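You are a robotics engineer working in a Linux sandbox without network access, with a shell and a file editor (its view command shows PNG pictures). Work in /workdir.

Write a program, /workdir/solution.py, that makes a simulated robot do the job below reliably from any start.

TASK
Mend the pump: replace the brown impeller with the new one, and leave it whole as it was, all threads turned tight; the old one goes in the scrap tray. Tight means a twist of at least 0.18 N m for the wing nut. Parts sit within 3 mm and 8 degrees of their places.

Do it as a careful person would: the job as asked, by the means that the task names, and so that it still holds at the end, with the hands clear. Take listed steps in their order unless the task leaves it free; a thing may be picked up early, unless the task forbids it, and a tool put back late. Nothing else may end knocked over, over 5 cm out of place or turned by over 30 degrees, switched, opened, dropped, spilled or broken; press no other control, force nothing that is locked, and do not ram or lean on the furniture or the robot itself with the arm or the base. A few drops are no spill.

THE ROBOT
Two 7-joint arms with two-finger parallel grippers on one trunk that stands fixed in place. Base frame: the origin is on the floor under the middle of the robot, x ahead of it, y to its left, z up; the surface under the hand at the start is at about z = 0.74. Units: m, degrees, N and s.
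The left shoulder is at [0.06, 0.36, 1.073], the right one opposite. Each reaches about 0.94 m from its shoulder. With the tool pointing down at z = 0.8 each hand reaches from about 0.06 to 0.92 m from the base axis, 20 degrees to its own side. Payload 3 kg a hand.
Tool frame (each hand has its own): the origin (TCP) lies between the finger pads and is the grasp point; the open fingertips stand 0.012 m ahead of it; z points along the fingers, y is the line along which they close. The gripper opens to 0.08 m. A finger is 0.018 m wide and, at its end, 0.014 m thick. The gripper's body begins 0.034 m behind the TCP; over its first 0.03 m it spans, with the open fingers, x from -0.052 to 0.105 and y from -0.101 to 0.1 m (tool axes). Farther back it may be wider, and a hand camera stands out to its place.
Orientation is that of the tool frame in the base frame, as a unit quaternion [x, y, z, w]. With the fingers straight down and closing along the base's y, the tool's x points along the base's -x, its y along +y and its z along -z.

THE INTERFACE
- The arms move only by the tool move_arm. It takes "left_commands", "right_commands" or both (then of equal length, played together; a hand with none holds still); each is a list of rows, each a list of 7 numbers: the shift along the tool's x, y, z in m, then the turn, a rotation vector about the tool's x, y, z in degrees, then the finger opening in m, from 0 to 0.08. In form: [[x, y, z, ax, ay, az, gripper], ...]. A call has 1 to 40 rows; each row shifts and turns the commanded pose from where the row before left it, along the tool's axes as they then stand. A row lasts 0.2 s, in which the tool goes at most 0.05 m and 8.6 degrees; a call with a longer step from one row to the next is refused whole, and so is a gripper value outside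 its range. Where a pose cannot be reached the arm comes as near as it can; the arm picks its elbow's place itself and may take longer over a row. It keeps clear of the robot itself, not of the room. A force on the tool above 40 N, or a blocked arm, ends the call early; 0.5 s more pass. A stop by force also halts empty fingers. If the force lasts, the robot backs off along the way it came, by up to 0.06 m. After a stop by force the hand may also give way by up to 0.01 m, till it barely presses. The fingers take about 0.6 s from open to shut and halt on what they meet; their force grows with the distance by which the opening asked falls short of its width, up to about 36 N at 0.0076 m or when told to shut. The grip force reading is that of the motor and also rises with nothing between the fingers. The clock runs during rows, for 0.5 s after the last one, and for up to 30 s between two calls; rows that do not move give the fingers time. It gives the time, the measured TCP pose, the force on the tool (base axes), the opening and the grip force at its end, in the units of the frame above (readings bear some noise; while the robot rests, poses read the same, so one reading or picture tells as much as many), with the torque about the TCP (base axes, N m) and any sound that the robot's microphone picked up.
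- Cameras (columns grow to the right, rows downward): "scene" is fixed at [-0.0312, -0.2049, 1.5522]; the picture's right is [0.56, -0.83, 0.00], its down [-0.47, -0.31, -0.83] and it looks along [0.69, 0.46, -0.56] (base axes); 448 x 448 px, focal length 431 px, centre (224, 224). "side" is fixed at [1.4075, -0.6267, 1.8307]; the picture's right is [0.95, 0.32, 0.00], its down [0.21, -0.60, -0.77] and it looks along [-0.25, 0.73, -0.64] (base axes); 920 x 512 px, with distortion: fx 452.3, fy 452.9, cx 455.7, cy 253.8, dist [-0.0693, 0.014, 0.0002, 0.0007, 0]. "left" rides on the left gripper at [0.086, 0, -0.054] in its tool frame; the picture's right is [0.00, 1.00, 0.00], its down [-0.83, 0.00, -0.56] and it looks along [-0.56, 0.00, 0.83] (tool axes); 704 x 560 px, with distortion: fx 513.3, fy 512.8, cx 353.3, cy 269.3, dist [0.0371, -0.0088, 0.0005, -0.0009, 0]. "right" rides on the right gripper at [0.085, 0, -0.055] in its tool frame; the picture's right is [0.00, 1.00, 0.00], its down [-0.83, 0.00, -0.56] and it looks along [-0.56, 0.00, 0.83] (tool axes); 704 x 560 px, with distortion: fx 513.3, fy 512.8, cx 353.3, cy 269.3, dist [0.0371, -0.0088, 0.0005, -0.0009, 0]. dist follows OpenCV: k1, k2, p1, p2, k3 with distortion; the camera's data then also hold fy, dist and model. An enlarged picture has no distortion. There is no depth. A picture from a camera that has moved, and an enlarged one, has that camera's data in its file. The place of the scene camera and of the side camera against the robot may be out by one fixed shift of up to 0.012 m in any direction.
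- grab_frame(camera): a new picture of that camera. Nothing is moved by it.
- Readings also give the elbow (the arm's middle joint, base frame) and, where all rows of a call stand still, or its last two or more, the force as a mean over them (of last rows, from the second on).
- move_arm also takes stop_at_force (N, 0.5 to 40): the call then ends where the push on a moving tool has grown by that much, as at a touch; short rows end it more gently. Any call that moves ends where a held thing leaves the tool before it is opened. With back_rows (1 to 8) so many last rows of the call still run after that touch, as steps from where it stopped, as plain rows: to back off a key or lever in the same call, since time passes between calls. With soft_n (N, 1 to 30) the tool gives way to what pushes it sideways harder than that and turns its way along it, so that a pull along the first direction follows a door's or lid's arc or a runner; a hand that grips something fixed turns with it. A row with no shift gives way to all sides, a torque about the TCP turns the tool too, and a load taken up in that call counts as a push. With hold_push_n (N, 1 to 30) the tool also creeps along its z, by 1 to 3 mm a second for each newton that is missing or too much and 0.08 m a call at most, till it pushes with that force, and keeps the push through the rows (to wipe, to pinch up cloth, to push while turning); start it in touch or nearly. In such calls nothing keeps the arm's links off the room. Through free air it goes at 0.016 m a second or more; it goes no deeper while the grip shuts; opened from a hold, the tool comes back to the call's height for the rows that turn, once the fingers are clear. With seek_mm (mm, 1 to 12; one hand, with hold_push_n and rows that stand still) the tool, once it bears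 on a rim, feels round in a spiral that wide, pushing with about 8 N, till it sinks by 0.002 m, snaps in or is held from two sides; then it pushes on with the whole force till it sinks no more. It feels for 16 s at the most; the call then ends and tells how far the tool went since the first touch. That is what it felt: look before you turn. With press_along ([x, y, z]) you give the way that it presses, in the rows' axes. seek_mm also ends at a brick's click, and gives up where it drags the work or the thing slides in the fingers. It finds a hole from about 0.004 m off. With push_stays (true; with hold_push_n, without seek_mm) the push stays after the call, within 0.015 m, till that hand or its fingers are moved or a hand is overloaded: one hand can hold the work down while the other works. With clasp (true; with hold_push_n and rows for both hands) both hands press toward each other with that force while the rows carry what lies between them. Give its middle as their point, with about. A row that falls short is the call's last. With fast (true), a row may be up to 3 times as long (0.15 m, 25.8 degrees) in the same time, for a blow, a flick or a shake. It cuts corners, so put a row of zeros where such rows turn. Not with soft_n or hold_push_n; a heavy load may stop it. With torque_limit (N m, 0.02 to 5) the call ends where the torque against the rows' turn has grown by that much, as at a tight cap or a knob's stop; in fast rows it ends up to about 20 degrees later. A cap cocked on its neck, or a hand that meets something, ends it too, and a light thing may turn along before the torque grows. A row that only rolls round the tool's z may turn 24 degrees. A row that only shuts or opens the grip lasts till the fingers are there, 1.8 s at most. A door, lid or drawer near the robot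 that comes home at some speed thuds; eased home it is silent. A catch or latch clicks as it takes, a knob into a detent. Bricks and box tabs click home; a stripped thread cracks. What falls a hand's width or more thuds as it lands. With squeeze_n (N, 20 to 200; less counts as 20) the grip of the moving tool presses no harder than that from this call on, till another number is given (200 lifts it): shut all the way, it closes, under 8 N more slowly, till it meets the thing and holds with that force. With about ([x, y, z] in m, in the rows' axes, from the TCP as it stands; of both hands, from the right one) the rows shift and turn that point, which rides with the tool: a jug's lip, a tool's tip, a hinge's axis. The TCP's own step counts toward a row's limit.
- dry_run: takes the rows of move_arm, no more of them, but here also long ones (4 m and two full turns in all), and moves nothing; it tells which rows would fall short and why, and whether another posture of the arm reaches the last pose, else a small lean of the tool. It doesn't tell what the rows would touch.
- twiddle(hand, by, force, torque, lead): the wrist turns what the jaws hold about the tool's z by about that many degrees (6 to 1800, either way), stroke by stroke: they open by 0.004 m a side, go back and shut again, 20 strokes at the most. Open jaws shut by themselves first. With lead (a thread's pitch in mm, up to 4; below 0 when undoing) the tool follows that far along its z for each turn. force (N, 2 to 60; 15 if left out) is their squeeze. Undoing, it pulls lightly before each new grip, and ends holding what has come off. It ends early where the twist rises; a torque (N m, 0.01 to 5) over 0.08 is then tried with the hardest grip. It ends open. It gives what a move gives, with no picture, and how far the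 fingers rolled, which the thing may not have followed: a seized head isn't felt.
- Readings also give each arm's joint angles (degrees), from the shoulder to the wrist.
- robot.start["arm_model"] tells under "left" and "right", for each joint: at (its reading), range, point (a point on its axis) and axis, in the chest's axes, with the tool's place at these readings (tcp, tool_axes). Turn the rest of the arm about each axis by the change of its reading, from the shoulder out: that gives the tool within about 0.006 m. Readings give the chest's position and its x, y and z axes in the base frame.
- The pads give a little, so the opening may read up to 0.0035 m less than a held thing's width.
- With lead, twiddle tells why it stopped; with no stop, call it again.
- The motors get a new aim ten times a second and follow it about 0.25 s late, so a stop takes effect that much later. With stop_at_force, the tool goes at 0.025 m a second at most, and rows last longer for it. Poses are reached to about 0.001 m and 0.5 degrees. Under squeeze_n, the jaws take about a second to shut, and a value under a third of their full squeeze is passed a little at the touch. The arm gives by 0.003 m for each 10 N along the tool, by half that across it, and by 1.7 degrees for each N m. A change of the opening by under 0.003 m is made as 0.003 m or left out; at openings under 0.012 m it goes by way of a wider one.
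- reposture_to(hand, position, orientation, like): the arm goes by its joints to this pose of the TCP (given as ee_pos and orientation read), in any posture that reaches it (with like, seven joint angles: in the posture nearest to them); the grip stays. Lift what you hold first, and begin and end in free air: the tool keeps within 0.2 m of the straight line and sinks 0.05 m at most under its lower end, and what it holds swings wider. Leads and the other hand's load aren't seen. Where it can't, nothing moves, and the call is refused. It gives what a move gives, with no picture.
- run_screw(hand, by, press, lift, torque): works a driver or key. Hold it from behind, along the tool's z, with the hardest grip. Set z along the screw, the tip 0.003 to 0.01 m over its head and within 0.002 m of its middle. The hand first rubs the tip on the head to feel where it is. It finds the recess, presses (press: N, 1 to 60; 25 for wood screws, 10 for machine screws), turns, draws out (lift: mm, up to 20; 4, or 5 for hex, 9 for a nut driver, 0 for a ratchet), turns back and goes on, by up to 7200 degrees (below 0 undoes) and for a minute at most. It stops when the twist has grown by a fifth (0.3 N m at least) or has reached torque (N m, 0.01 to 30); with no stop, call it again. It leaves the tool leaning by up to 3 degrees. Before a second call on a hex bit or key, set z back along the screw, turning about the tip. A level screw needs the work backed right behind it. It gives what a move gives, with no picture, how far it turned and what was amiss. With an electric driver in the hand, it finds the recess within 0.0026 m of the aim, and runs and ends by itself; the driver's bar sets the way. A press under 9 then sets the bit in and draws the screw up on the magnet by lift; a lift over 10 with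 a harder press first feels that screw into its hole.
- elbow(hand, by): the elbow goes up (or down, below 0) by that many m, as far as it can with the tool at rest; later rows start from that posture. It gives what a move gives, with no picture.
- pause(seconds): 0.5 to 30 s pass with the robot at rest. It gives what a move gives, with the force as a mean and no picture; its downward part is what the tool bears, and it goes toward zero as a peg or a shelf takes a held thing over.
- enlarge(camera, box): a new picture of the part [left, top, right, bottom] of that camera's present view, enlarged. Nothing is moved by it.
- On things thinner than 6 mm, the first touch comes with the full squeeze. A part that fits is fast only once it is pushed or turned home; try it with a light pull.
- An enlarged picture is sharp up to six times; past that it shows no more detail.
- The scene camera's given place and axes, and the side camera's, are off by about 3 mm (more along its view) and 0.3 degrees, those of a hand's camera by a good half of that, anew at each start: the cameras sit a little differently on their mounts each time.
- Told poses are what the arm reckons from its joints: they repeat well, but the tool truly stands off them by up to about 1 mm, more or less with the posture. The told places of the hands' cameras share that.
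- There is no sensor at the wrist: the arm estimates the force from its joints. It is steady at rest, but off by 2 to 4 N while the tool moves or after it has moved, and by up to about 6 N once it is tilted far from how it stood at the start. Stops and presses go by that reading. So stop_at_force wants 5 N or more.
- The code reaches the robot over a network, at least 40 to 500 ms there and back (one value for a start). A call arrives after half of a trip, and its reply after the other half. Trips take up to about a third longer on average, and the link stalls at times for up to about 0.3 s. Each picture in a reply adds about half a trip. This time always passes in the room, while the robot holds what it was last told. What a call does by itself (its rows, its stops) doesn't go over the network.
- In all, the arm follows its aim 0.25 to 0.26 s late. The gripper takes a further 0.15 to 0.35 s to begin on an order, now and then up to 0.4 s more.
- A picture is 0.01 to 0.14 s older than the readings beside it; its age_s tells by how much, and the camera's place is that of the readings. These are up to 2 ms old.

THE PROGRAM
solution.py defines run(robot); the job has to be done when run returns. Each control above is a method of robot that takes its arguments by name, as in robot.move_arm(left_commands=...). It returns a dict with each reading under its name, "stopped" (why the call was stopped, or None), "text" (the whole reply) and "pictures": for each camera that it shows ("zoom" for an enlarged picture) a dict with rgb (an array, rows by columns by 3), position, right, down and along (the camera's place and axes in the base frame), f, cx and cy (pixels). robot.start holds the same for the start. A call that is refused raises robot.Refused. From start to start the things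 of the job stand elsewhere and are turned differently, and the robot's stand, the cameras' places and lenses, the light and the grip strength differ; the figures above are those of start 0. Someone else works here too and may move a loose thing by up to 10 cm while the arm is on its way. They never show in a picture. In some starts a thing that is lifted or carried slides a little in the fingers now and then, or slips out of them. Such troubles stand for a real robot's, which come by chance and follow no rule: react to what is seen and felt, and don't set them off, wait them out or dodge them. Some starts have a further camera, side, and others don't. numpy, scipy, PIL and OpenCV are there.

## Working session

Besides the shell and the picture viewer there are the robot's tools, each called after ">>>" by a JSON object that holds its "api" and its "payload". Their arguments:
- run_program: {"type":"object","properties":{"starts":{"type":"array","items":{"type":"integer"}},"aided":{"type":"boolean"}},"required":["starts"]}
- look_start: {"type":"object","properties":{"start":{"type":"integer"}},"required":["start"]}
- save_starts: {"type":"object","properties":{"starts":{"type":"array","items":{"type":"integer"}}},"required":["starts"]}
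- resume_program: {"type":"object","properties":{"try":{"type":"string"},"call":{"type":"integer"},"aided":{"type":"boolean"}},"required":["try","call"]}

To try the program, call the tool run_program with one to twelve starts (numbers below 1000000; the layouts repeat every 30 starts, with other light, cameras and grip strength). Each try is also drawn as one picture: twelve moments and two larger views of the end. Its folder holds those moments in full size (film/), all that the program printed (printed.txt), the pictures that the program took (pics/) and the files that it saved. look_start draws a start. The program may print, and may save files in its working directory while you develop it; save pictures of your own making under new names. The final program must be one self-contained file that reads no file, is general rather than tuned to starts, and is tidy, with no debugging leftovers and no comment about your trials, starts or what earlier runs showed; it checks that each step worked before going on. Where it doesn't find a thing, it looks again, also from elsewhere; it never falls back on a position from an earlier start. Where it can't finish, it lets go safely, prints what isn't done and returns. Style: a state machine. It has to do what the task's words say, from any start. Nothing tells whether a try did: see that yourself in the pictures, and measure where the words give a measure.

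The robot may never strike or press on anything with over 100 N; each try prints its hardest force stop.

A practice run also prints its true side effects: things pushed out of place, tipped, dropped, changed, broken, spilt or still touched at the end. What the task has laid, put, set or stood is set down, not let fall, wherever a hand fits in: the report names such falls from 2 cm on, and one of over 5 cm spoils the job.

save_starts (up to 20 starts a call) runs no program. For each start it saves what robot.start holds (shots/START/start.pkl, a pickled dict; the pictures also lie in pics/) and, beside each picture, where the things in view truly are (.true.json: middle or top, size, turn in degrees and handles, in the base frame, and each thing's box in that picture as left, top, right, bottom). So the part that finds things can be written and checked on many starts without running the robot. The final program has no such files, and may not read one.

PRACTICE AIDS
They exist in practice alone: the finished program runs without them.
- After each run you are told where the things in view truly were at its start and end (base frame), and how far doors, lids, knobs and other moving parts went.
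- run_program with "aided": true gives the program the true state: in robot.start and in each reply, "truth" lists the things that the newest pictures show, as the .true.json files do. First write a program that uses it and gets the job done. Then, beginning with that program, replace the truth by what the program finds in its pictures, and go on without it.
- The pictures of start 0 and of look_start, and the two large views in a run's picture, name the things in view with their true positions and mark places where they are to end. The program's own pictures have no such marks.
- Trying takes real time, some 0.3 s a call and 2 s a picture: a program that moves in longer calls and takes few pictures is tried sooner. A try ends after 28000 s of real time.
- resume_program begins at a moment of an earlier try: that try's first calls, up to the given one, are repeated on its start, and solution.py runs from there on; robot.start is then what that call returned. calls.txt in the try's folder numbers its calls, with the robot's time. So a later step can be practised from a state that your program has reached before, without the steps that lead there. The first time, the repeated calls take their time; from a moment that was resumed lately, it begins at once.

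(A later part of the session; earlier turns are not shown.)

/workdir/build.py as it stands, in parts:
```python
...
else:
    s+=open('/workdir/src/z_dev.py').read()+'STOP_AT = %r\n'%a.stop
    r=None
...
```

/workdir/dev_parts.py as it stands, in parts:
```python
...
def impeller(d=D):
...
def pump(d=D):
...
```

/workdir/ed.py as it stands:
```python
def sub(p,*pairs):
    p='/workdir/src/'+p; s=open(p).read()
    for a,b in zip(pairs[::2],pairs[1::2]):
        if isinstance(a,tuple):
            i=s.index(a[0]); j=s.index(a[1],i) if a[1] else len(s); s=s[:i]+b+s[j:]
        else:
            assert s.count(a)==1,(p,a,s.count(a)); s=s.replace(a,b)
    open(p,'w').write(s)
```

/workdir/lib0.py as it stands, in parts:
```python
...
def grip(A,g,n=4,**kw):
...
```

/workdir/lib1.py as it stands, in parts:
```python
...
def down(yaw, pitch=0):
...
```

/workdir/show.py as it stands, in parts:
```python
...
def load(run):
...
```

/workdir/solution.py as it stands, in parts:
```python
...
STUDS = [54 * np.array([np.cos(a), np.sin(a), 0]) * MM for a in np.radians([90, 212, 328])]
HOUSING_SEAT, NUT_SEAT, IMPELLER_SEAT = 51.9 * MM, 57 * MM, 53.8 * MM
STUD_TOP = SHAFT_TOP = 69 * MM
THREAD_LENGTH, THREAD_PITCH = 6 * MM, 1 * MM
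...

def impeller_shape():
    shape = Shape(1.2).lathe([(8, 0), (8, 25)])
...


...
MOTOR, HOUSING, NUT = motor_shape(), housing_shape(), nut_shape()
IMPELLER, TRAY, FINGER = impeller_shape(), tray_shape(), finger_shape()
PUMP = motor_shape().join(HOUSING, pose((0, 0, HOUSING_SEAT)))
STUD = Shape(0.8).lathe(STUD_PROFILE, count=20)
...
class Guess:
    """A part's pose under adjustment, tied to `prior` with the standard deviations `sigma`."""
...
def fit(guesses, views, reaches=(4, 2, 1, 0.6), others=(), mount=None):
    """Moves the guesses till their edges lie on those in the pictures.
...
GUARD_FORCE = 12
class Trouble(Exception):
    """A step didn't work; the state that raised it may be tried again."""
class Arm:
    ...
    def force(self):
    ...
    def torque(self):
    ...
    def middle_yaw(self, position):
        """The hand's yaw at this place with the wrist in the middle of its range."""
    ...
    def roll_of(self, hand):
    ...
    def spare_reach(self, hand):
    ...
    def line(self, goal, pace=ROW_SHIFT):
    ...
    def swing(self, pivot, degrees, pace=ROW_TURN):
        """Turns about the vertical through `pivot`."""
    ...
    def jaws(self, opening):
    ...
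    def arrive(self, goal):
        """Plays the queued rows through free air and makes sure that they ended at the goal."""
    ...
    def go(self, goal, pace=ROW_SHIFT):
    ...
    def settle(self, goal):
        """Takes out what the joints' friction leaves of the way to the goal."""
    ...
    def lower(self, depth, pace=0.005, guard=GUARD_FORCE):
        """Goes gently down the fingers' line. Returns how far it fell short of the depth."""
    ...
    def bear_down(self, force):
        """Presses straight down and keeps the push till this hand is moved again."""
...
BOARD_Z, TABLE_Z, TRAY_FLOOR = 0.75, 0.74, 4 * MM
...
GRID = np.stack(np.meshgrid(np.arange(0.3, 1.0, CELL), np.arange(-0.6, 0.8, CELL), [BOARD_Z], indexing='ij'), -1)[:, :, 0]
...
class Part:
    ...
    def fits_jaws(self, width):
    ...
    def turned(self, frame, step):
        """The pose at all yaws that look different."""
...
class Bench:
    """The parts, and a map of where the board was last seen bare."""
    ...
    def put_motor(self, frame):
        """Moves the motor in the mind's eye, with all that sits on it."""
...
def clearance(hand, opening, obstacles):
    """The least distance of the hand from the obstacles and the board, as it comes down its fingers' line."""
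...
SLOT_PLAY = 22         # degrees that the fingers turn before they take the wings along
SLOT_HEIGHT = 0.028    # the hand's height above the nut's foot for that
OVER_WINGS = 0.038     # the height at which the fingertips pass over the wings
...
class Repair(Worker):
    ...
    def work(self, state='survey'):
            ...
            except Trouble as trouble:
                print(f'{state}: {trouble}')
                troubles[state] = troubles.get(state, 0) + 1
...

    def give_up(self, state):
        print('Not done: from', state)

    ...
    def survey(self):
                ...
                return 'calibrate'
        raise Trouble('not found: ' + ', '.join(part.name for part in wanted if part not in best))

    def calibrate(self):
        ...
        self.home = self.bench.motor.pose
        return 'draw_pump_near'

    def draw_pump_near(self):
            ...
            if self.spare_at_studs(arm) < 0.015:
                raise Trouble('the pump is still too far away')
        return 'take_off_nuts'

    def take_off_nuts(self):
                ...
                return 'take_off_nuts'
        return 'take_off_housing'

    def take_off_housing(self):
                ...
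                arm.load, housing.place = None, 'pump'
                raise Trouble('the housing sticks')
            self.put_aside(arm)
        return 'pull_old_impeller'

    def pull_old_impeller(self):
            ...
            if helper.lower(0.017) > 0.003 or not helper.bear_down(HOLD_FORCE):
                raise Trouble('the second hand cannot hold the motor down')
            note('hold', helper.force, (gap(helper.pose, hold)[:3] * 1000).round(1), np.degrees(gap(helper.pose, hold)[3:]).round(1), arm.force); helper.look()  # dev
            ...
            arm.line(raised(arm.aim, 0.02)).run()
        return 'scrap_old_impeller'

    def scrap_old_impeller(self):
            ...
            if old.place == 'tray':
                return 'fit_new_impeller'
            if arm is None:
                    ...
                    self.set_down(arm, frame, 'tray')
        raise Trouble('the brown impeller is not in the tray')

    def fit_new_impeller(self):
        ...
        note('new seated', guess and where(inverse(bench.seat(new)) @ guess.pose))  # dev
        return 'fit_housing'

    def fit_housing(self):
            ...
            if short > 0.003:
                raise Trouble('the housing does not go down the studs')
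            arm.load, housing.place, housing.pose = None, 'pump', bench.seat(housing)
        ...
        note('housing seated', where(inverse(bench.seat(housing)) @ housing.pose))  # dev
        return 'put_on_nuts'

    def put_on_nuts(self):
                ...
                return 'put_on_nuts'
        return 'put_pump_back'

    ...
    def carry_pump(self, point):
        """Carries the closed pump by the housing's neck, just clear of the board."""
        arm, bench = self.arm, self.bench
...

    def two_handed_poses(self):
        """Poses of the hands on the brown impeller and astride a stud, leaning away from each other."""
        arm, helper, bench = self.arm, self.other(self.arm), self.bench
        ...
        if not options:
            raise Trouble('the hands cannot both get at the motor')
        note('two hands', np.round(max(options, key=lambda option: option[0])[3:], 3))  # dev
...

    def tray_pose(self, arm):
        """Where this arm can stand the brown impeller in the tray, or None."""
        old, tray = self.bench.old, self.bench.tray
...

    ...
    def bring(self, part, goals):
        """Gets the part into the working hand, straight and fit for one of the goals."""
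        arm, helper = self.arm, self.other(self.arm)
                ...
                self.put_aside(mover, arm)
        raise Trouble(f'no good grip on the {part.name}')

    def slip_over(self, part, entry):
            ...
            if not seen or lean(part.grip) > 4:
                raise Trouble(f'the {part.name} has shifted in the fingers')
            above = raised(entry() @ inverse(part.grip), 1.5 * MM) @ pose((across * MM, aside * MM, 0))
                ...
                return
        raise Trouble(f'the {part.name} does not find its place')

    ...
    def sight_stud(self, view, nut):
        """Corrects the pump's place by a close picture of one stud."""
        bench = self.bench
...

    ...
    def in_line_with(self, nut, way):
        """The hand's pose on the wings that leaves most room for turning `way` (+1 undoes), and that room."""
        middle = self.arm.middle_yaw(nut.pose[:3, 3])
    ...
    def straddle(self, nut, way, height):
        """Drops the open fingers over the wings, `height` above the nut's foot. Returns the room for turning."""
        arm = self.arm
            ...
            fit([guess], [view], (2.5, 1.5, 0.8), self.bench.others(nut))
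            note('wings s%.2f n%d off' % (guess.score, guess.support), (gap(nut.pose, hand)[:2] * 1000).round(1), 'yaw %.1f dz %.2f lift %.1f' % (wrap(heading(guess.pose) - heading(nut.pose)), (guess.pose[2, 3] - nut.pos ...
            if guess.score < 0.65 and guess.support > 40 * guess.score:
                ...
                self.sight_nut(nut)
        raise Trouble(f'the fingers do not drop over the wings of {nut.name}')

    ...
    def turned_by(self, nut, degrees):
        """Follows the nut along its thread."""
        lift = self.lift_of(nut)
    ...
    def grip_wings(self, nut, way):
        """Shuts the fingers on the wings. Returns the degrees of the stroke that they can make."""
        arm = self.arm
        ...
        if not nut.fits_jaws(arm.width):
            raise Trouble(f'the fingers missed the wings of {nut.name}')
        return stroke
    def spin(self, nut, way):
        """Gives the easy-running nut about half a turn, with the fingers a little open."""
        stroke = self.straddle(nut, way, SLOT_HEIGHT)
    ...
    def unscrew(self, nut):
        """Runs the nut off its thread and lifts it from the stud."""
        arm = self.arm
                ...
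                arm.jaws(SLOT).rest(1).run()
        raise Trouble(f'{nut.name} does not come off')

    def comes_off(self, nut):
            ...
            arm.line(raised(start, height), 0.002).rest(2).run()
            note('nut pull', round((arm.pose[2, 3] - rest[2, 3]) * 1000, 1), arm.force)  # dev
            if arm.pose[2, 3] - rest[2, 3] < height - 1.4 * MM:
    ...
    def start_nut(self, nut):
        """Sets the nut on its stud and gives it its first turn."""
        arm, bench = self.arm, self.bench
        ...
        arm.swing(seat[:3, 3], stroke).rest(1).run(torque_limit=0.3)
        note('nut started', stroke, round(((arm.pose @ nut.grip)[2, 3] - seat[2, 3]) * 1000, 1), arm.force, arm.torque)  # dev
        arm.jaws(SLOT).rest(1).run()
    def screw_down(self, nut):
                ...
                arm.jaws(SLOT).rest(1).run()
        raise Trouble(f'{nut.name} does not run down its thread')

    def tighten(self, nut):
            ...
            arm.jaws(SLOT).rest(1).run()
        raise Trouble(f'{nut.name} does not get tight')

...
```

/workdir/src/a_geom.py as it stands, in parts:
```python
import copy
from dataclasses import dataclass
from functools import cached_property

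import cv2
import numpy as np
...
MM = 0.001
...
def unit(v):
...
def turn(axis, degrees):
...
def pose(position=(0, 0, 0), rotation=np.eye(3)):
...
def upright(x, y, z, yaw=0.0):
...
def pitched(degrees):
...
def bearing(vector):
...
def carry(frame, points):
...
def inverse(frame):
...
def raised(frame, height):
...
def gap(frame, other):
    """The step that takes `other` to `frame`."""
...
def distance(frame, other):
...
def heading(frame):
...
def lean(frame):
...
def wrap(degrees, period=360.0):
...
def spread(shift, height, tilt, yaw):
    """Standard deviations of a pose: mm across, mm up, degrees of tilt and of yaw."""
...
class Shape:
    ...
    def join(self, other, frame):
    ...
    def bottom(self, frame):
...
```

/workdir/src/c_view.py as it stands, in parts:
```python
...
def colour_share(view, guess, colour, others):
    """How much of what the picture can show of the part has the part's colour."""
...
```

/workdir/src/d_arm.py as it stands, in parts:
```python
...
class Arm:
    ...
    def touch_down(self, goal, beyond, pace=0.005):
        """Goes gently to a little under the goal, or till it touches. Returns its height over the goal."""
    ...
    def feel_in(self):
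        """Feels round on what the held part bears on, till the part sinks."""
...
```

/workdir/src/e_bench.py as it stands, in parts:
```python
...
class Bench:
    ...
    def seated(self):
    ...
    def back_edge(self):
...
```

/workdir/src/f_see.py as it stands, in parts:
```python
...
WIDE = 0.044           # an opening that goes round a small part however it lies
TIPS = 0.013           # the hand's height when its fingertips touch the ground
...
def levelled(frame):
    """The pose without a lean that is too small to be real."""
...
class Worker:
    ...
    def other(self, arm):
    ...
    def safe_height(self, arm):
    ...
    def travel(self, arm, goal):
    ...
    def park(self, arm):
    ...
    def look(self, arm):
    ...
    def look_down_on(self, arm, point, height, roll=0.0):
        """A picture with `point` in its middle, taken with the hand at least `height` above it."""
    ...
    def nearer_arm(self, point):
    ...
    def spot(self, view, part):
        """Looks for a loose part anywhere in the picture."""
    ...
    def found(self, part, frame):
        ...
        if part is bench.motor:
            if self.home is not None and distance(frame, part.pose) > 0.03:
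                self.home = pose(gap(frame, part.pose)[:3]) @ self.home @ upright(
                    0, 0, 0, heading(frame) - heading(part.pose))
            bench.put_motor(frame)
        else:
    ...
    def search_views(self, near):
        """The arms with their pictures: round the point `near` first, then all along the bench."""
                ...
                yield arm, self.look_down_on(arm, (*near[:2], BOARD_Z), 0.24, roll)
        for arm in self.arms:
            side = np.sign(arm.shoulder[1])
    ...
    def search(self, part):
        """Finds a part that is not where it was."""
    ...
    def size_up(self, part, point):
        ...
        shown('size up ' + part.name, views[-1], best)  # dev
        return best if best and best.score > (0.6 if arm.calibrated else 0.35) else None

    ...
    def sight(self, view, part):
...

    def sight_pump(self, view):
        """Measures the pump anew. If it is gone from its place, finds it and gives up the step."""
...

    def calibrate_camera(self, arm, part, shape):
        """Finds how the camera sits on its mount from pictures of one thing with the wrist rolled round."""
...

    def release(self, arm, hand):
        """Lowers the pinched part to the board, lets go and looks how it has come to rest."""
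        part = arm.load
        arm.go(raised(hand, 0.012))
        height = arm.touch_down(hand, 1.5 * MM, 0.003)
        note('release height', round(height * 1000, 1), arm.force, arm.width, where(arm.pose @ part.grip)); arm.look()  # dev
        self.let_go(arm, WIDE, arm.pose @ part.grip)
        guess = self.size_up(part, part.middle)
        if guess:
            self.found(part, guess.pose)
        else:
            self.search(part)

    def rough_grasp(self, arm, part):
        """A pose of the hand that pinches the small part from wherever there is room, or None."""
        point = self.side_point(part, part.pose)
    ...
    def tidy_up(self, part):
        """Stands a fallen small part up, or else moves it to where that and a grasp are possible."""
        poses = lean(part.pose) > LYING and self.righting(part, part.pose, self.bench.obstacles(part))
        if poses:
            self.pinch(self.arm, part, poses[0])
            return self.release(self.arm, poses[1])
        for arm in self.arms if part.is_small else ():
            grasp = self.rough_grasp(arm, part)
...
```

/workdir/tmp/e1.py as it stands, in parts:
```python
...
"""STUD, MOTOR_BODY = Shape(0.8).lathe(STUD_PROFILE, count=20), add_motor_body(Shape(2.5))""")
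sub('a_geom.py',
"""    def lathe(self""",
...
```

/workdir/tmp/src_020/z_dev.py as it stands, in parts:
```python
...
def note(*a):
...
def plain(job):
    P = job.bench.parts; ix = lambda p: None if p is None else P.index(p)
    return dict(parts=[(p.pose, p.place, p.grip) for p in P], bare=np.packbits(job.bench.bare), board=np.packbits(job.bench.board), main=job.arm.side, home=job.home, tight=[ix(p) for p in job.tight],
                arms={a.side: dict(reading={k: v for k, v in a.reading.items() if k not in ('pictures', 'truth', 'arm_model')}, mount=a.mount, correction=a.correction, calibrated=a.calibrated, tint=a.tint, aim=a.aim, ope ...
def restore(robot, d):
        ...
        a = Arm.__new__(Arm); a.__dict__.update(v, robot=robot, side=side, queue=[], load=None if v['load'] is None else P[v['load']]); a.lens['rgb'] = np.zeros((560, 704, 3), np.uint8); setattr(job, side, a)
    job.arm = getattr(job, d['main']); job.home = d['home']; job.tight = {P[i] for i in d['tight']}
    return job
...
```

```bash
cd /workdir && cat > tmp/e2.py <<'EOF'
from ed import sub
sub('f_see.py',
("            if self.home is not None and distance(", "            bench.put_motor(frame)"),
'''            if self.home is not None:
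                moves = np.linalg.norm(carry(frame, STUDS) - carry(part.pose, STUDS), axis=1)
                if moves.min() > 0.02:  # carried off by someone, not turned about a stud by the hand
                    self.home = frame @ inverse(part.pose) @ self.home
''',
("    def sight_pump(", "    def calibrate_camera("),
'''    def fit_pump(self, view):
        """Adjusts the pump's pose to the picture. False if it isn't about where it was."""
        bench = self.bench
        closed = bench.housing.place == 'pump'
        others = bench.others(bench.motor, *[part for part in bench.seated() if closed and part not in bench.nuts])
        level = upright(*bench.motor.pose[:2, 3], BOARD_Z, heading(bench.motor.pose))
        whole = Guess(PUMP if closed else MOTOR, bench.motor.pose, spread(5, 1, 0.2, 4), level)
        fit([whole], [view], (4, 2, 1, 0.6), others)
        shown('pump', view, whole)  # dev
        if whole.score < 0.5 or whole.support < 60:
            return False
        bench.put_motor(whole.pose)
        if closed:
            motor = Guess(MOTOR, whole.pose, spread(0.5, 0.05, 0.03, 0.5))
            housing = Guess(HOUSING, bench.seat(bench.housing), spread(0.5, 0.05, 0.03, 0.5))
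            fit([motor, housing], [view], (1, 0.6), others)
            bench.put_motor(motor.pose)
            bench.housing.pose = housing.pose
        return True

    def sight_pump(self, view):
        """Measures the pump anew. If it is gone from its place, finds it and gives up the step."""
        motor, before = self.bench.motor, self.bench.motor.pose
        if self.fit_pump(view):
            return
        guess = self.spot(view, motor)
        if guess:
            self.found(motor, guess.pose)
        if not guess or not self.fit_pump(view):
            self.search(motor)
        elif distance(motor.pose, before) < 0.02:
            return
        raise Trouble('the pump was not where it had been')

''',
("    def release(", "    def rough_grasp("),
'''    def release(self, arm, hand):
        """Lowers the pinched part to the board and lets go; a part that leans little drops onto its foot."""
        arm.go(raised(hand, 0.012))
        height = arm.touch_down(hand, 1.5 * MM, 0.003)
        frame = arm.pose @ arm.load.grip
        note('release height', round(height * 1000, 1), arm.force, arm.width, where(frame)); arm.look()  # dev
        self.let_go(arm, WIDE, frame if lean(frame) > 55 else upright(*frame[:2, 3], BOARD_Z, heading(frame)))

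''',
'''        poses = lean(part.pose) > LYING and self.righting(part, part.pose, self.bench.obstacles(part))
''',
'''        guess = self.size_up(part, part.middle)
        if guess is None:
            return self.search(part)
        self.found(part, guess.pose)
        if self.grasp_for(self.arm, part) is not None:
            return
        poses = lean(part.pose) > LYING and self.righting(part, part.pose, self.bench.obstacles(part))
''',
"        for arm in self.arms if part.is_small else ():", "        for arm in self.arms:")
EOF
python3 tmp/e2.py && cat > src/g_job.py <<'EOF'


# ---------------------------------------------------------------- the steps of the job

SLOT = 0.011           # an opening that drops over the nut's wings
SLOT_PLAY = 22         # degrees that the fingers turn before they take the wings along
SLOT_HEIGHT = 0.028    # the hand's height above the nut's foot for that
OVER_WINGS = 0.038     # the height at which the fingertips pass over the wings
ASTRIDE_STUD = 0.014   # the opening of the hand that holds the motor down
HOLD_LEAN, PULL_LEAN = 40, 30
HOLD_FORCE, PRESS_FORCE, MOTOR_WEIGHT = 26, 30, 11.5    # N
TIGHT = 0.18           # N m


class Fitter(Worker):
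    """Takes the pump's parts off and puts them on."""

    def __init__(self, robot):
        super().__init__(robot)
        self.setbacks = 0

    # -- the pump as a whole

    def spare_at_studs(self, arm):
        return min(arm.spare_reach(raised(self.bench.seat(nut), nut.grip_height)) for nut in self.bench.nuts)

    def carry_pump(self, goal):
        """Carries the closed pump by the housing's neck, just clear of the board."""
        arm, bench = self.arm, self.bench
        self.grasp(arm, bench.housing, [raised(goal, HOUSING_SEAT)])
        start, held = bench.motor.pose, inverse(arm.pose) @ bench.motor.pose
        arm.rise(0.010, 0.002).rest(2).swing(start[:3, 3], wrap(heading(goal) - heading(start)), 2)
        if arm.line(pose((*gap(goal, start)[:2], 0)) @ arm.aim, 0.004).rest(2).run():
            arm.rise(-0.010, 0.002).rest(2).run()
        placed = arm.pose @ held
        bench.put_motor(upright(*placed[:2, 3], BOARD_Z, heading(placed)))
        arm.jaws(bench.housing.opening).rest(1).line(raised(arm.aim, 0.07), 0.02).rest().run()
        self.sight_pump(self.look(arm))

    def side_yaw(self, part, roll=0):
        """A yaw of the hand over the part's seat from which the camera sees the whole pump."""
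        seat = self.bench.seat(part)[:3, 3]
        middle = self.arm.middle_yaw(seat) + roll
        if part not in self.bench.nuts:
            return middle
        return middle + wrap(bearing(seat - self.bench.motor.pose[:3, 3]) + 90 - middle, 180)

    def sight_seated(self, part):
        """Measures a part on the pump, after a setback from another side. Returns its height over its seat."""
        arm, bench = self.arm, self.bench
        part.place = 'pump'
        arm.opening = SLOT if part.shape is NUT else part.opening
        yaw = self.side_yaw(part, (0, 55, -55)[self.setbacks % 3])
        self.travel(arm, upright(*bench.seat(part)[:3, 3], yaw) @ pose((0, 0, part.grip_height + 0.06)))
        view = self.look(arm)
        self.sight_pump(view)
        seat = bench.seat(part)
        if part.is_small:
            view = arm.look(carry(raised(seat, 0.003), part.shape.middle), 1.4 * part.shape.radius)
        if part.shape is NUT:
            poses = [frame for lift in (0, 3, 6) for frame in part.turned(raised(seat, lift * MM), 20)]
            sigma = spread(0.12, 4, 1.5, 15)
        else:
            poses, sigma = [raised(seat, lift * MM) for lift in (0, 4, 8, 12)], spread(0.3, 4, 2, 3)
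        others = bench.others(part, *[] if part.is_small else [bench.old, bench.new])
        guesses = [Guess(part.shape, frame, sigma) for frame in poses]
        for reaches, keep in (((3, 2), 4), ((2, 1, 0.6), 1)):
            for guess in guesses:
                fit([guess], [view], reaches, others)
            guesses = sorted(guesses, key=lambda guess: -guess.score)[:keep]
        guess = guesses[0]
        shown('seated ' + part.name, view, guess); note('  on seat', where(inverse(seat) @ guess.pose))  # dev
        if guess.score < (0.7 if part.shape is NUT else 0.55):
            part.place = 'lost'
            raise Trouble(f'the {part.name} is not seen on the pump')
        part.pose = upright(*seat[:2, 3], guess.pose[2, 3], heading(guess.pose))
        return self.lift_of(part)

    def lift_of(self, part):
        return part.pose[2, 3] - self.bench.seat(part)[2, 3]

    def find_again(self, part):
        """Looks for a lost part: on its seat if it was last there, else all about."""
        bench = self.bench
        if part not in (bench.motor, bench.tray) and np.linalg.norm(gap(part.pose, bench.seat(part))[:2]) < 0.012:
            with suppress(Trouble):
                self.sight_seated(part)
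                return
        self.search(part)

    # -- bringing parts to the pump

    def bring(self, part, goals=()):
        """Gets the part into the working hand, straight and fit for one of the goals."""
        arm = self.arm
        for _ in range(8):
            if part.place == 'lost':
                self.search(part)
            movers = [mover for mover in self.arms if self.grasp_for(mover, part) is not None]
            if self.grasp_for(arm, part, goals=goals) is not None:
                self.pick(arm, part, goals)
                if self.sight_load(arm) and lean(part.grip) < 3.5:
                    return
                self.put_aside(arm)
            elif movers:
                self.pick(movers[0], part)
                self.put_aside(movers[0], arm)
            elif part.is_small:
                self.tidy_up(part)
            else:
                self.search(part)
        raise Trouble(f'no good grip on the {part.name}')

    def sight_stud(self, view, nut):
        """Corrects the pump's place by a close picture of one stud."""
        bench = self.bench
        foot = raised(bench.seat(nut), -NUT_SEAT)
        stud = Guess(STUD, foot, spread(0.3, 0.1, 0.02, 0.02))
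        fit([stud], [view], (1, 0.6, 0.4), bench.others(bench.motor))
        shown('stud', view, stud)  # dev
        if stud.score > 0.5:
            bench.put_motor(pose(gap(stud.pose, foot)[:3]) @ bench.motor.pose)

    def slip_over(self, part, yaw, depth):
        """Lets the held part down its studs or shaft by `depth`, turned by `yaw` from its seat.

        Returns how far it fell short of that.
        """
        arm, bench = self.arm, self.bench

        def entry():
            seat = bench.seat(part)
            return upright(*seat[:2, 3], bench.motor.pose[2, 3] + STUD_TOP, heading(seat) + yaw)

        def sunk():
            return entry()[2, 3] - (arm.pose @ part.grip)[2, 3]

        for _ in range(4):
            self.travel(arm, levelled(raised(entry() @ inverse(part.grip), 0.05)))
            self.sight_pump(self.look(arm))
            arm.go(raised(entry() @ inverse(part.grip), 0.012))
            if part.shape is NUT:
                view = arm.look(carry(entry(), (0, 0, 0.008)), 0.022)
                seen = self.sight_load(arm, view)
                self.sight_stud(view, part)
            else:
                view = self.look(arm)
                seen = self.sight_load(arm, None if part.is_small else view)
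                self.sight_pump(view)
            if not seen or lean(part.grip) > 4:
                raise Trouble(f'the {part.name} has shifted in the fingers')
            above = raised(entry() @ inverse(part.grip), 1.5 * MM)
            arm.line(above, 0.006).rest(2).run()
            arm.settle(above)
            arm.lower(5 * MM, 0.0015)
            note('probe', part.name, 'sunk', round(sunk() * 1000, 1), arm.force)  # dev
            if sunk() < 2 * MM:
                arm.feel_in()
                note('seek', part.name, 'sunk', round(sunk() * 1000, 1), arm.force, (gap(arm.pose, above)[:2] * 1000).round(1), arm.reading['stopped'])  # dev
            if sunk() >= 2 * MM:
                arm.lower(max(depth - sunk(), 0) + 1.2 * MM, 0.002)
                note('down', part.name, 'short', round((depth - sunk()) * 1000, 1), arm.force)  # dev
                part.pose = raised(entry(), -sunk())
                return depth - sunk()
        raise Trouble(f'the {part.name} does not find its place')

    def leave_on_pump(self, part):
        arm = self.arm
        arm.load, part.place = None, 'pump'
        arm.jaws(part.opening).rest(1).line(raised(arm.aim, 0.05), 0.02).run()

    # -- impellers

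    def two_handed_poses(self):
        """Poses of the hands on the brown impeller and astride a stud, leaning away from each other."""
        (arm, helper), bench = self.arms, self.bench
        obstacles = bench.obstacles(bench.motor, bench.old)
        hub, apart = carry(bench.old.pose, (0, 0, 0.029)), bearing(helper.shoulder - arm.shoulder)
        options = []
        for stud, veer, skew in product(STUDS, range(-45, 46, 15), (0, -20, 20)):
            foot = carry(bench.motor.pose, stud + (0, 0, HOUSING_SEAT + 0.015))
            outward = bearing(foot - hub) + veer
            hold = upright(*foot, outward + 180) @ pitched(-HOLD_LEAN)
            grasp = upright(*hub, outward + skew) @ pitched(-PULL_LEAN)
            spare = min(arm.spare_reach(raised(grasp, 0.03)), helper.spare_reach(hold))
            if spare > 0.012 and arm.reaches(grasp) and helper.reaches(hold):
                room = min(clearance(hold, ASTRIDE_STUD, obstacles), clearance(grasp, 0.03, obstacles))
                awkward = abs(wrap(outward - apart)) + 0.7 * abs(veer) + abs(skew)
                if room > 0.005:
                    options.append((min(spare, 0.05) + min(room, 0.02) - 0.0004 * awkward, grasp, hold))
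        if not options:
            raise Trouble('the hands cannot both get at the motor')
        return max(options, key=lambda option: option[0])[1:]

    def pull_off(self, impeller):
        """Pulls the impeller off its shaft while the other hand holds the motor down."""
        arm, helper = self.arms
        self.sight_seated(impeller)
        grasp, hold = self.two_handed_poses()
        self.travel(arm, grasp @ pose((0, 0, 0.05)))
        self.shut_on(arm, impeller, grasp)
        helper.opening = ASTRIDE_STUD
        helper.travel(hold @ pose((0, 0, 0.09)), BOARD_Z + 0.15)
        helper.go(hold @ pose((0, 0, 0.02)))
        if helper.lower(0.017) > 0.003 or not helper.bear_down(HOLD_FORCE):
            raise Trouble('the second hand cannot hold the motor down')
        start, idle = arm.pose, arm.force[2]
        free = arm.line(raised(start, 0.03), 0.0015).rest().run()
        note('pulled', (gap(arm.pose, start)[:3] * 1000).round(1), arm.force, idle, arm.width)  # dev
        helper.line(raised(helper.aim, 0.02), 0.004).rest(2).run()
        helper.aim = helper.pose
        helper.rise(0.08).run()
        if not free or idle - arm.force[2] > 0.75 * MOTOR_WEIGHT or not impeller.fits_jaws(arm.width):
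            arm.line(raised(start, 0.008), 0.003).rest(1).run(stop_at_force=2 * MOTOR_WEIGHT)
            raise Trouble(f'the {impeller.name} did not come off')
        self.take(arm, impeller)
        arm.line(raised(arm.aim, 0.02)).run()

    def press_home(self, impeller):
        """Presses on the hub with the shut fingertips, till the impeller sinks no more."""
        arm = self.arm
        hub = carry(impeller.pose, (0, 0, 25 * MM + TIPS))
        above = upright(*hub, heading(arm.aim)) @ pose((0, 0, 0.004))
        arm.opening = 0.0
        arm.go(above)
        arm.settle(above)
        arm.lower(self.lift_of(impeller) + 0.024, 0.0015, PRESS_FORCE + 2 * self.setbacks)
        note('pressed', round((arm.pose[2, 3] - hub[2]) * 1000, 1), round(self.lift_of(impeller) * 1000, 1), arm.force)  # dev
        arm.line(raised(above, 0.01), 0.008).run()

    def tray_pose(self, arm):
        """Where this arm can stand the brown impeller in the tray, or None."""
        old, tray = self.bench.old, self.bench.tray
        obstacles = self.bench.obstacles(old, tray)
        inward = np.r_[unit(arm.shoulder[:2] - tray.pose[:2, 3]), 0]
        for offset in (0, 0.01, 0.02):
            point = carry(tray.pose, (0, 0, TRAY_FLOOR)) + offset * inward
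            frame = self.drop_pose(arm, old, point, obstacles, 0.008)
            if frame is not None:
                return frame
        return None

    def lay_in_tray(self, arm):
        """Sets the held impeller into the tray, or where the other arm can take it on."""
        old, tray = self.bench.old, self.bench.tray
        if arm.spare_reach(pose(tray.middle)) > -0.03:
            self.sight(self.look_down_on(arm, tray.middle, 0.18), tray)
        self.sight_load(arm)
        frame = self.tray_pose(arm)
        if frame is None:
            return self.put_aside(arm, self.other(arm))
        self.travel(arm, raised(frame @ inverse(old.grip), 0.05))
        share = colour_share(self.look(arm), Guess(TRAY, tray.pose, None), tray.colour, self.bench.others(tray))
        note('tray share', round(share, 2))  # dev
        if share > 0.5:
            self.set_down(arm, frame)

    def scrap(self):
        """Sees to it that the brown impeller lies in the tray."""
        old, tray = self.bench.old, self.bench.tray
        for _ in range(10):
            holder = next((arm for arm in self.arms if arm.load is old), None)
            if holder:
                self.lay_in_tray(holder)
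            elif old.place == 'lost':
                self.search(old)
            elif old.place == 'tray':
                view = self.look_down_on(self.nearer_arm(tray.middle), tray.middle, 0.16)
                if self.sight(view, tray) and self.sight(view, old) and old.place == 'tray':
                    return
            elif able := [arm for arm in self.arms if self.grasp_for(arm, old) is not None]:
                self.pick(max(able, key=lambda arm: min(arm.spare_reach(pose(tray.middle)), 0.03)), old)
            else:
                self.tidy_up(old)
        raise Trouble('the brown impeller is not in the tray')

    # -- wing nuts

    def in_line_with(self, nut, way):
        """The hand's pose on the wings that leaves most room for turning `way` (+1 undoes), and that room."""
        middle = self.arm.middle_yaw(nut.pose[:3, 3])
        roll = wrap(heading(nut.pose) - middle + 55 * way, 180) - 55 * way
        return upright(*nut.pose[:3, 3], middle + roll), 90 * way - roll

    def straddle(self, nut, way, height):
        """Drops the open fingers over the wings, `height` above the nut's foot. Returns the room for turning."""
        arm = self.arm
        for _ in range(4):
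            hand, _ = self.in_line_with(nut, way)
            arm.line(raised(arm.aim, max(0.0, hand[2, 3] + OVER_WINGS - arm.aim[2, 3])))
            arm.roll(arm.roll_of(hand) - arm.roll_of(arm.aim)).line(raised(hand, OVER_WINGS))
            arm.arrive(arm.aim)
            view = self.look(arm)
            self.sight_pump(view)
            guess = Guess(NUT, nut.pose, spread(0.15, 0.5, 0.5, 12))
            fit([guess], [view], (2.5, 1.5, 0.8), self.bench.others(nut))
            note('wings s%.2f n%d off' % (guess.score, guess.support), (gap(nut.pose, hand)[:2] * 1000).round(1), 'yaw %.1f dz %.2f lift %.1f' % (wrap(heading(guess.pose) - heading(nut.pose)), (guess.pose[2, 3] - nut.pose[2, 3]) * 1000, self.lift_of(nut) * 1000), 'err', (gap(arm.pose, arm.aim)[:3] * 1000).round(1))  # dev
            if guess.score < 0.65 and guess.support > 40 * guess.score:
                self.sight_seated(nut)
                continue
            if guess.support > 30:
                nut.pose = upright(*nut.pose[:2, 3], guess.pose[2, 3], heading(guess.pose))
            aimed, (hand, stroke) = hand, self.in_line_with(nut, way)
            if distance(hand, aimed) < 0.003 and abs(wrap(heading(hand) - heading(aimed))) < 20:
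                if height < SLOT_HEIGHT:
                    arm.settle(raised(hand, OVER_WINGS))
                else:
                    arm.line(raised(hand, OVER_WINGS))
                if arm.lower(OVER_WINGS - height, 0.005) < 0.003:
                    return stroke
                arm.rise(0.01)
                self.sight_seated(nut)
        raise Trouble(f'the fingers do not drop over the wings of {nut.name}')

    def turned_by(self, nut, degrees):
        """Follows the nut along its thread."""
        lift = self.lift_of(nut)
        rise = np.clip(lift + THREAD_PITCH * degrees / 360, 0, THREAD_LENGTH) - lift
        nut.pose = nut.pose @ upright(0, 0, rise, degrees)

    def grip_wings(self, nut, way):
        """Shuts the fingers on the wings. Returns the degrees of the stroke that they can make."""
        arm = self.arm
        stroke = self.straddle(nut, way, nut.grip_height)
        arm.jaws(0).rest(1).run()
        if not nut.fits_jaws(arm.width):
            raise Trouble(f'the fingers missed the wings of {nut.name}')
        return stroke

    def spin(self, nut, way):
        """Gives the easy-running nut about half a turn, with the fingers a little open."""
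        stroke = self.straddle(nut, way, SLOT_HEIGHT)
        self.turned_by(nut, stroke)
        if not self.arm.roll(stroke + way * SLOT_PLAY).run(torque_limit=0.45):
            note('spin stopped')  # dev
            self.arm.roll(-way * SLOT_PLAY).rise(OVER_WINGS - SLOT_HEIGHT)
            self.sight_seated(nut)

    def unscrew(self, nut):
        """Runs the nut off its thread and lifts it from the stud."""
        arm = self.arm
        if self.sight_seated(nut) < THREAD_PITCH:
            self.grip_wings(nut, 1)
            self.turned_by(nut, 30)
            arm.swing(nut.pose[:3, 3], 30, pace=5).rest(1).jaws(SLOT).rest(1).run()
        for _ in range(24):
            at_the_end = self.lift_of(nut) > THREAD_LENGTH - 0.35 * MM
            self.spin(nut, 1)
            if at_the_end:
                self.grip_wings(nut, 0)
                nut.grip = inverse(arm.pose) @ nut.pose
                if self.comes_off(nut):
                    return
                arm.jaws(SLOT).rest(1).run()
        raise Trouble(f'{nut.name} does not come off')

    def comes_off(self, nut):
        """Lifts the gripped nut off its thread if a light pull shows it free."""
        arm = self.arm
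        start, rest = arm.aim, arm.pose
        for height in (0.003, 0.007):
            arm.line(raised(start, height), 0.002).rest(2).run()
            note('nut pull', round((arm.pose[2, 3] - rest[2, 3]) * 1000, 1), arm.force)  # dev
            if arm.pose[2, 3] - rest[2, 3] < height - 1.4 * MM or not nut.fits_jaws(arm.width):
                arm.line(start, 0.002).rest(1).run(stop_at_force=GUARD_FORCE)
                return False
        self.take(arm, nut)
        return True

    def start_nut(self, nut):
        """Sets the nut on its stud and gives it its first turn."""
        arm = self.arm
        self.bring(nut)
        yaw = self.side_yaw(nut, 55) + heading(nut.grip) - heading(self.bench.seat(nut))
        if self.slip_over(nut, yaw, STUD_TOP - NUT_SEAT - THREAD_LENGTH) > 2 * MM:
            raise Trouble(f'{nut.name} does not go down to its thread')
        arm.load, nut.place = None, 'pump'
        stroke = -140 - arm.roll_of(arm.aim)
        self.turned_by(nut, stroke)
        arm.swing(carry(arm.aim, nut.grip[:3, 3] * (1, 0, 1)), stroke).rest(1).run(torque_limit=0.35)
        note('nut started', round(stroke), round(((arm.pose @ nut.grip)[2, 3] - self.bench.seat(nut)[2, 3]) * 1000, 1), arm.force, arm.torque)  # dev
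        arm.jaws(SLOT).rest(1).run()

    def screw_down(self, nut):
        """Presses and turns the nut till it is seen to run on its thread, then spins it to near its seat."""
        arm = self.arm
        for _ in range(7):
            if self.sight_seated(nut) < THREAD_LENGTH - 0.7 * MM:
                break
            stroke = self.grip_wings(nut, -1)
            self.turned_by(nut, stroke)
            arm.rise(-1.2 * MM).roll(stroke, 15).rest(1).run(torque_limit=0.35)
            arm.jaws(SLOT).rest(1).run()
        else:
            raise Trouble(f'{nut.name} does not take its thread')
        for _ in range(16):
            if self.lift_of(nut) < 1.4 * THREAD_PITCH:
                return
            self.spin(nut, -1)
        raise Trouble(f'{nut.name} does not run down its thread')

    def measure_twist(self):
        """Turns the gripped nut a little on and lets go. Returns by how much that eases the wrist's torque."""
        arm, readings = self.arm, []
        for degrees, opening in ((-3, 0), (-1.5, 0), (0, SLOT), (0, SLOT)):
            arm.roll(degrees).jaws(opening).rest().run()
            readings.append(arm.torque)
        note('twist', readings)  # dev
        return np.mean(readings[:2]) - np.mean(readings[2:])

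    def tighten(self, nut):
        """Turns the nut till its twist twice measures well over tight, or is enough to turn the whole pump."""
        arm, motor, twists = self.arm, self.bench.motor, [0.0]
        for _ in range(16):
            yaw = heading(motor.pose)
            stroke = self.grip_wings(nut, -1)
            if wrap(heading(motor.pose) - yaw) < -3:
                note('pump turned', round(wrap(heading(motor.pose) - yaw), 1))  # dev
                arm.jaws(SLOT).rest(1).run()
                return
            before = arm.roll_of(arm.pose)
            arm.roll(stroke if twists[-1] < 0.8 * TIGHT else -2, pace=6).rest(1).run(torque_limit=0.2)
            twists.append(self.measure_twist())
            self.turned_by(nut, arm.roll_of(arm.pose) - before)
            note('stroke', round(arm.roll_of(arm.pose) - before), 'twist %.2f' % twists[-1], 'yaw %.1f' % heading(inverse(motor.pose) @ nut.pose))  # dev
            if min(twists[-2:]) > 1.5 * TIGHT:
                return
        raise Trouble(f'{nut.name} does not get tight')


# ---------------------------------------------------------------- the state machine

AIMS = {
    'survey': 'find the pump, the new impeller and the scrap tray',
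    'calibrate': 'measure the pump',
    'draw_pump_near': 'bring the pump within reach',
    'take_off_nuts': 'take off the wing nuts',
    'take_off_housing': 'take off the housing',
    'pull_old_impeller': 'pull off the brown impeller',
    'scrap_old_impeller': 'lay the brown impeller in the scrap tray',
    'fit_new_impeller': 'set the new impeller on the shaft',
    'press_new_impeller': 'press the new impeller home',
    'fit_housing': 'put the housing back',
    'put_on_nuts': 'put the wing nuts back and turn them tight',
    'put_pump_back': 'put the pump back in its place',
    'inspect': 'check the finished pump',
}
MOST_SETBACKS, MOST_STATES = 5, 90


class Repair(Fitter):
    """Each state is a method that checks its own work and returns the name of the next state."""

    def __init__(self, robot):
        super().__init__(robot)
        self.errors = (Trouble, robot.Refused)
        self.tight = set(self.bench.nuts)
        self.task = 'survey'

    def work(self, state='survey'):
        for _ in range(MOST_STATES):
            if state == 'done' or self.setbacks > MOST_SETBACKS:
                break
            entered(self, state)  # dev
            self.task = state if state in AIMS else self.task
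            try:
                finished, state = state, getattr(self, state)()
                self.setbacks = self.setbacks if finished == 'recover' else 0
            except self.errors as trouble:
                print(f'{state}: {trouble}')
                self.setbacks, state = self.setbacks + 1, 'recover'
        self.stand_clear()
        if state == 'done':
            print('The pump is mended.')
        else:
            tasks = list(AIMS)
            print('Not done: ' + '; '.join(AIMS[task] for task in tasks[tasks.index(self.task):]) + '.')

    def back_off(self, arm):
        """Opens an empty hand and lifts the hand clear of the work."""
        arm.queue, arm.aim = [], arm.pose
        if arm.aim[2, 3] < self.safe_height(arm):
            if not arm.load:
                arm.jaws(min(max(arm.opening, arm.width + 0.008), 0.08)).rest(2)
            arm.line(raised(arm.aim, self.safe_height(arm) - arm.aim[2, 3]), 0.015).rest(2).run()
            arm.aim = arm.pose

    def stand_clear(self):
        """Sets down what the hands still hold and parks them."""
        for arm in self.arms:
            with suppress(*self.errors):
                self.back_off(arm)
                if arm.load:
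                    self.put_aside(arm)
            with suppress(*self.errors):
                if arm.load:
                    arm.touch_down(raised(arm.aim, TABLE_Z - arm.aim[2, 3]), 0)
                    self.let_go(arm, arm.load.opening, arm.pose @ arm.load.grip)
        for arm in self.arms:
            with suppress(*self.errors):
                self.park(arm)

    # -- states

    def recover(self):
        """Empties and lifts the hands and looks for what was lost, before the task is tried again."""
        for arm in reversed(self.arms):
            self.back_off(arm)
        for arm in self.arms:
            if arm.load:
                self.put_aside(arm)
        for part in self.bench.parts:
            if part.place == 'lost' and part.pose is not None:
                with suppress(Trouble):
                    self.find_again(part)
        return self.task

    def survey(self):
        bench, best = self.bench, {}
        wanted = (bench.motor, bench.tray, bench.new)
        for count, (_, view) in enumerate(self.search_views(None)):
            for part in wanted:
                guess = self.spot(view, part)
                if guess and guess.support > best.get(part, 0):
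                    best[part] = guess.support
                    self.found(part, guess.pose)
            if count >= 1 and len(best) == len(wanted):
                self.arm = max(self.arms, key=self.spare_at_studs)
                return 'calibrate'
        raise Trouble('not found: ' + ', '.join(part.name for part in wanted if part not in best))

    def calibrate(self):
        self.calibrate_camera(self.arm, self.bench.motor, PUMP)
        self.home = self.bench.motor.pose
        return 'draw_pump_near'

    def draw_pump_near(self):
        arm, motor = self.arm, self.bench.motor
        if self.spare_at_studs(arm) < 0.02:
            inward = np.r_[unit(arm.shoulder[:2] - motor.pose[:2, 3]), 0]
            self.carry_pump(pose(inward * (0.028 - self.spare_at_studs(arm))) @ motor.pose)
            if self.spare_at_studs(arm) < 0.015:
                raise Trouble('the pump is still too far away')
        return 'take_off_nuts'

    def take_off_nuts(self):
        if self.tight and self.spare_at_studs(self.arm) < 0.01:
            return 'draw_pump_near'
        for nut in self.bench.nuts:
            if nut.place == 'pump' or nut in self.tight:
                self.unscrew(nut)
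                self.tight.discard(nut)
                self.arm.rise(0.012, 0.004).run()
                self.put_aside(self.arm)
                return 'take_off_nuts'
        return 'take_off_housing'

    def take_off_housing(self):
        arm, housing = self.arm, self.bench.housing
        if housing.place == 'pump':
            self.grasp(arm, housing)
            start, idle = arm.pose, arm.force[2]
            self.take(arm, housing)
            free = arm.rise(0.036, 0.004).rest(2).run(stop_at_force=GUARD_FORCE)
            if not free or idle - arm.force[2] > 0.75 * MOTOR_WEIGHT:
                arm.line(start, 0.004).rest(1).run()
                self.leave_on_pump(housing)
                raise Trouble('the housing sticks')
            self.put_aside(arm)
        return 'pull_old_impeller'

    def pull_old_impeller(self):
        if self.bench.old.place == 'pump':
            self.pull_off(self.bench.old)
        return 'scrap_old_impeller'

    def scrap_old_impeller(self):
        if self.bench.old.place == 'pump':
            return 'pull_old_impeller'
        self.scrap()
        return 'fit_new_impeller'

    def fit_new_impeller(self):
        arm, new = self.arm, self.bench.new
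        if new.place != 'pump':
            seats = {yaw: self.bench.seat(new) @ upright(0, 0, 0, yaw) for yaw in (0, 90, 180, 270)}
            self.bring(new, list(seats.values()))
            yaw = min(seats, key=lambda yaw: abs(arm.roll_of(seats[yaw] @ inverse(new.grip)) + arm.middle_roll))
            if self.slip_over(new, yaw, 0.009) > 0.005:
                raise Trouble('the new impeller does not go onto the shaft')
            self.leave_on_pump(new)
        return 'press_new_impeller'

    def press_new_impeller(self):
        new = self.bench.new
        if new.place != 'pump':
            return 'fit_new_impeller'
        self.sight_seated(new)
        self.press_home(new)
        if self.sight_seated(new) > 1.5 * MM:
            raise Trouble('the new impeller is not home')
        return 'fit_housing'

    def fit_housing(self):
        housing = self.bench.housing
        if housing.place != 'pump':
            self.bring(housing, [self.bench.seat(housing)])
            if self.slip_over(housing, 0, STUD_TOP - HOUSING_SEAT) > 2.5 * MM:
                raise Trouble('the housing does not go down the studs')
            self.leave_on_pump(housing)
        if self.sight_seated(housing) > 2 * MM:
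            housing.place = 'bench'
            raise Trouble('the housing does not sit on its seal')
        return 'put_on_nuts'

    def put_on_nuts(self):
        loose = [nut for nut in self.bench.nuts if nut not in self.tight]
        if not loose:
            return 'put_pump_back'
        nut = min(loose, key=lambda nut: nut.place == 'lost')
        if nut.place != 'pump':
            self.start_nut(nut)
        self.screw_down(nut)
        self.tighten(nut)
        if self.sight_seated(nut) > THREAD_PITCH:
            raise Trouble(f'{nut.name} is not down on the housing')
        self.tight.add(nut)
        return 'put_on_nuts'

    def put_pump_back(self):
        def astray():
            away = gap(self.bench.motor.pose, self.home)
            return np.linalg.norm(away[:2]) > 0.012 or abs(away[5]) > np.radians(7)

        if astray():
            self.carry_pump(self.home)
            if astray():
                raise Trouble('the pump is not back in its place')
        return 'inspect'

    def inspect(self):
        self.scrap()
        self.sight_pump(self.look_down_on(self.arm, self.bench.motor.middle, 0.16))
        return 'done'


def run(robot):
    Repair(robot).work()
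EOF
python3 - <<'EOF'
from ed import sub
sub('a_geom.py', "import copy\n", "import copy\nfrom contextlib import suppress\n", "from functools import cached_property\n", "from functools import cached_property\nfrom itertools import product\n")
sub('z_dev.py', "load=ix(a.load),", "load=ix(a.load), least_width=a.least_width,", "job.tight = {P[i] for i in d['tight']}", "job.tight = {P[i] for i in d['tight']}; job.setbacks = 0; job.task = d['task']; job.errors = (Trouble, robot.Refused)", "home=job.home,", "home=job.home, task=job.task,")
EOF
cat > tmp/x6.py <<'EOF'
def truth_of(part):
    t = [x for x in DEV['truth'] if ('nut' if part.shape is NUT else 'impeller') in x['name']]
    t.sort(key=lambda x: np.linalg.norm(np.array(x['centre']) - part.middle))
    return [(x['centre'], x['yaw'], x['tilt']) for x in t[:1]], part.middle.round(4)
def EXTRA(job, state):
    job.survey(); job.calibrate(); job.draw_pump_near()
    arm, bench = job.arm, job.bench
    nut = bench.nuts[1]
    job.unscrew(nut); arm.rise(0.012, 0.004).run()
    rng = np.random.default_rng(int(bench.motor.pose[0, 3] * 1e4))
    for trial in range(5):
        part = nut if trial < 4 else bench.new
        try:
            if trial == 4:
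                if arm.load: job.put_aside(arm)
                job.bring(part)
            frame = job.spare_place(arm, part, arm)
            hand = frame @ inverse(part.grip)
            if trial in (1, 3):
                a = np.radians(rng.uniform(0, 360)); c = bench.motor.pose[:3, 3]
                for _ in range(50):
                    a += 0.7
                    hand = upright(*(c + [0.085 * np.cos(a), 0.085 * np.sin(a), 0.025]), heading(hand))
                    if arm.reaches(hand, 0.03) and hand[0, 3] < bench.back_edge() - 0.06: break
            hand = raised(hand, 0.11) @ (pose(rotation=turn('x', 12)) if trial < 4 else pitched(50))
            job.travel(arm, hand)
            arm.load, part.place, part.pose = None, 'lost', arm.pose @ part.grip
            arm.jaws(0.04).rest(5).run()
            note('DROPPED', trial, where(part.pose))
            job.find_again(part)
            note('FOUND', where(part.pose), truth_of(part))
            for k in range(3):
                try:
                    job.bring(part); break
                except Trouble as t:
                    note('TROUBLE', t); job.recover()
            note('BROUGHT', arm.load is part)
            if arm.load is None: break
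        except Trouble as t:
            note('FAILED', t, truth_of(part)); break
    job.stand_clear()
EOF
python3 build.py --extra tmp/x6.py && python3 -m pyflakes solution.py 2>/dev/null | head; python3 - <<'EOF'
import sys; sys.path.insert(0,'/workdir'); import solution as S, numpy as np
b=S.Bench()
for p in (b.new,b.nuts[0]):
    for a in p.attitudes: print(p.name, S.where(a), round(p.shape.bottom(a)*1000,1))
print(S.GRID.shape)
EOF
```

```text
2233 lines
new impeller (-4.3 0.0 -3.0) y0.0 t20.0 -10.0
new impeller (-4.3 0.0 -3.4) y22.0 t20.0 -10.0
new impeller (-4.3 0.0 -4.9) y45.0 t20.0 -10.0
new impeller (-4.3 0.0 -3.4) y68.0 t20.0 -10.0
new impeller (-12.5 0.0 15.9) y45.0 t90.0 0.0
new impeller (-10.5 0.0 20.3) y45.0 t123.0 0.0
wing nut 1 (-9.9 0.0 8.2) y90.0 t105.5 0.0
(140, 280, 3)
```

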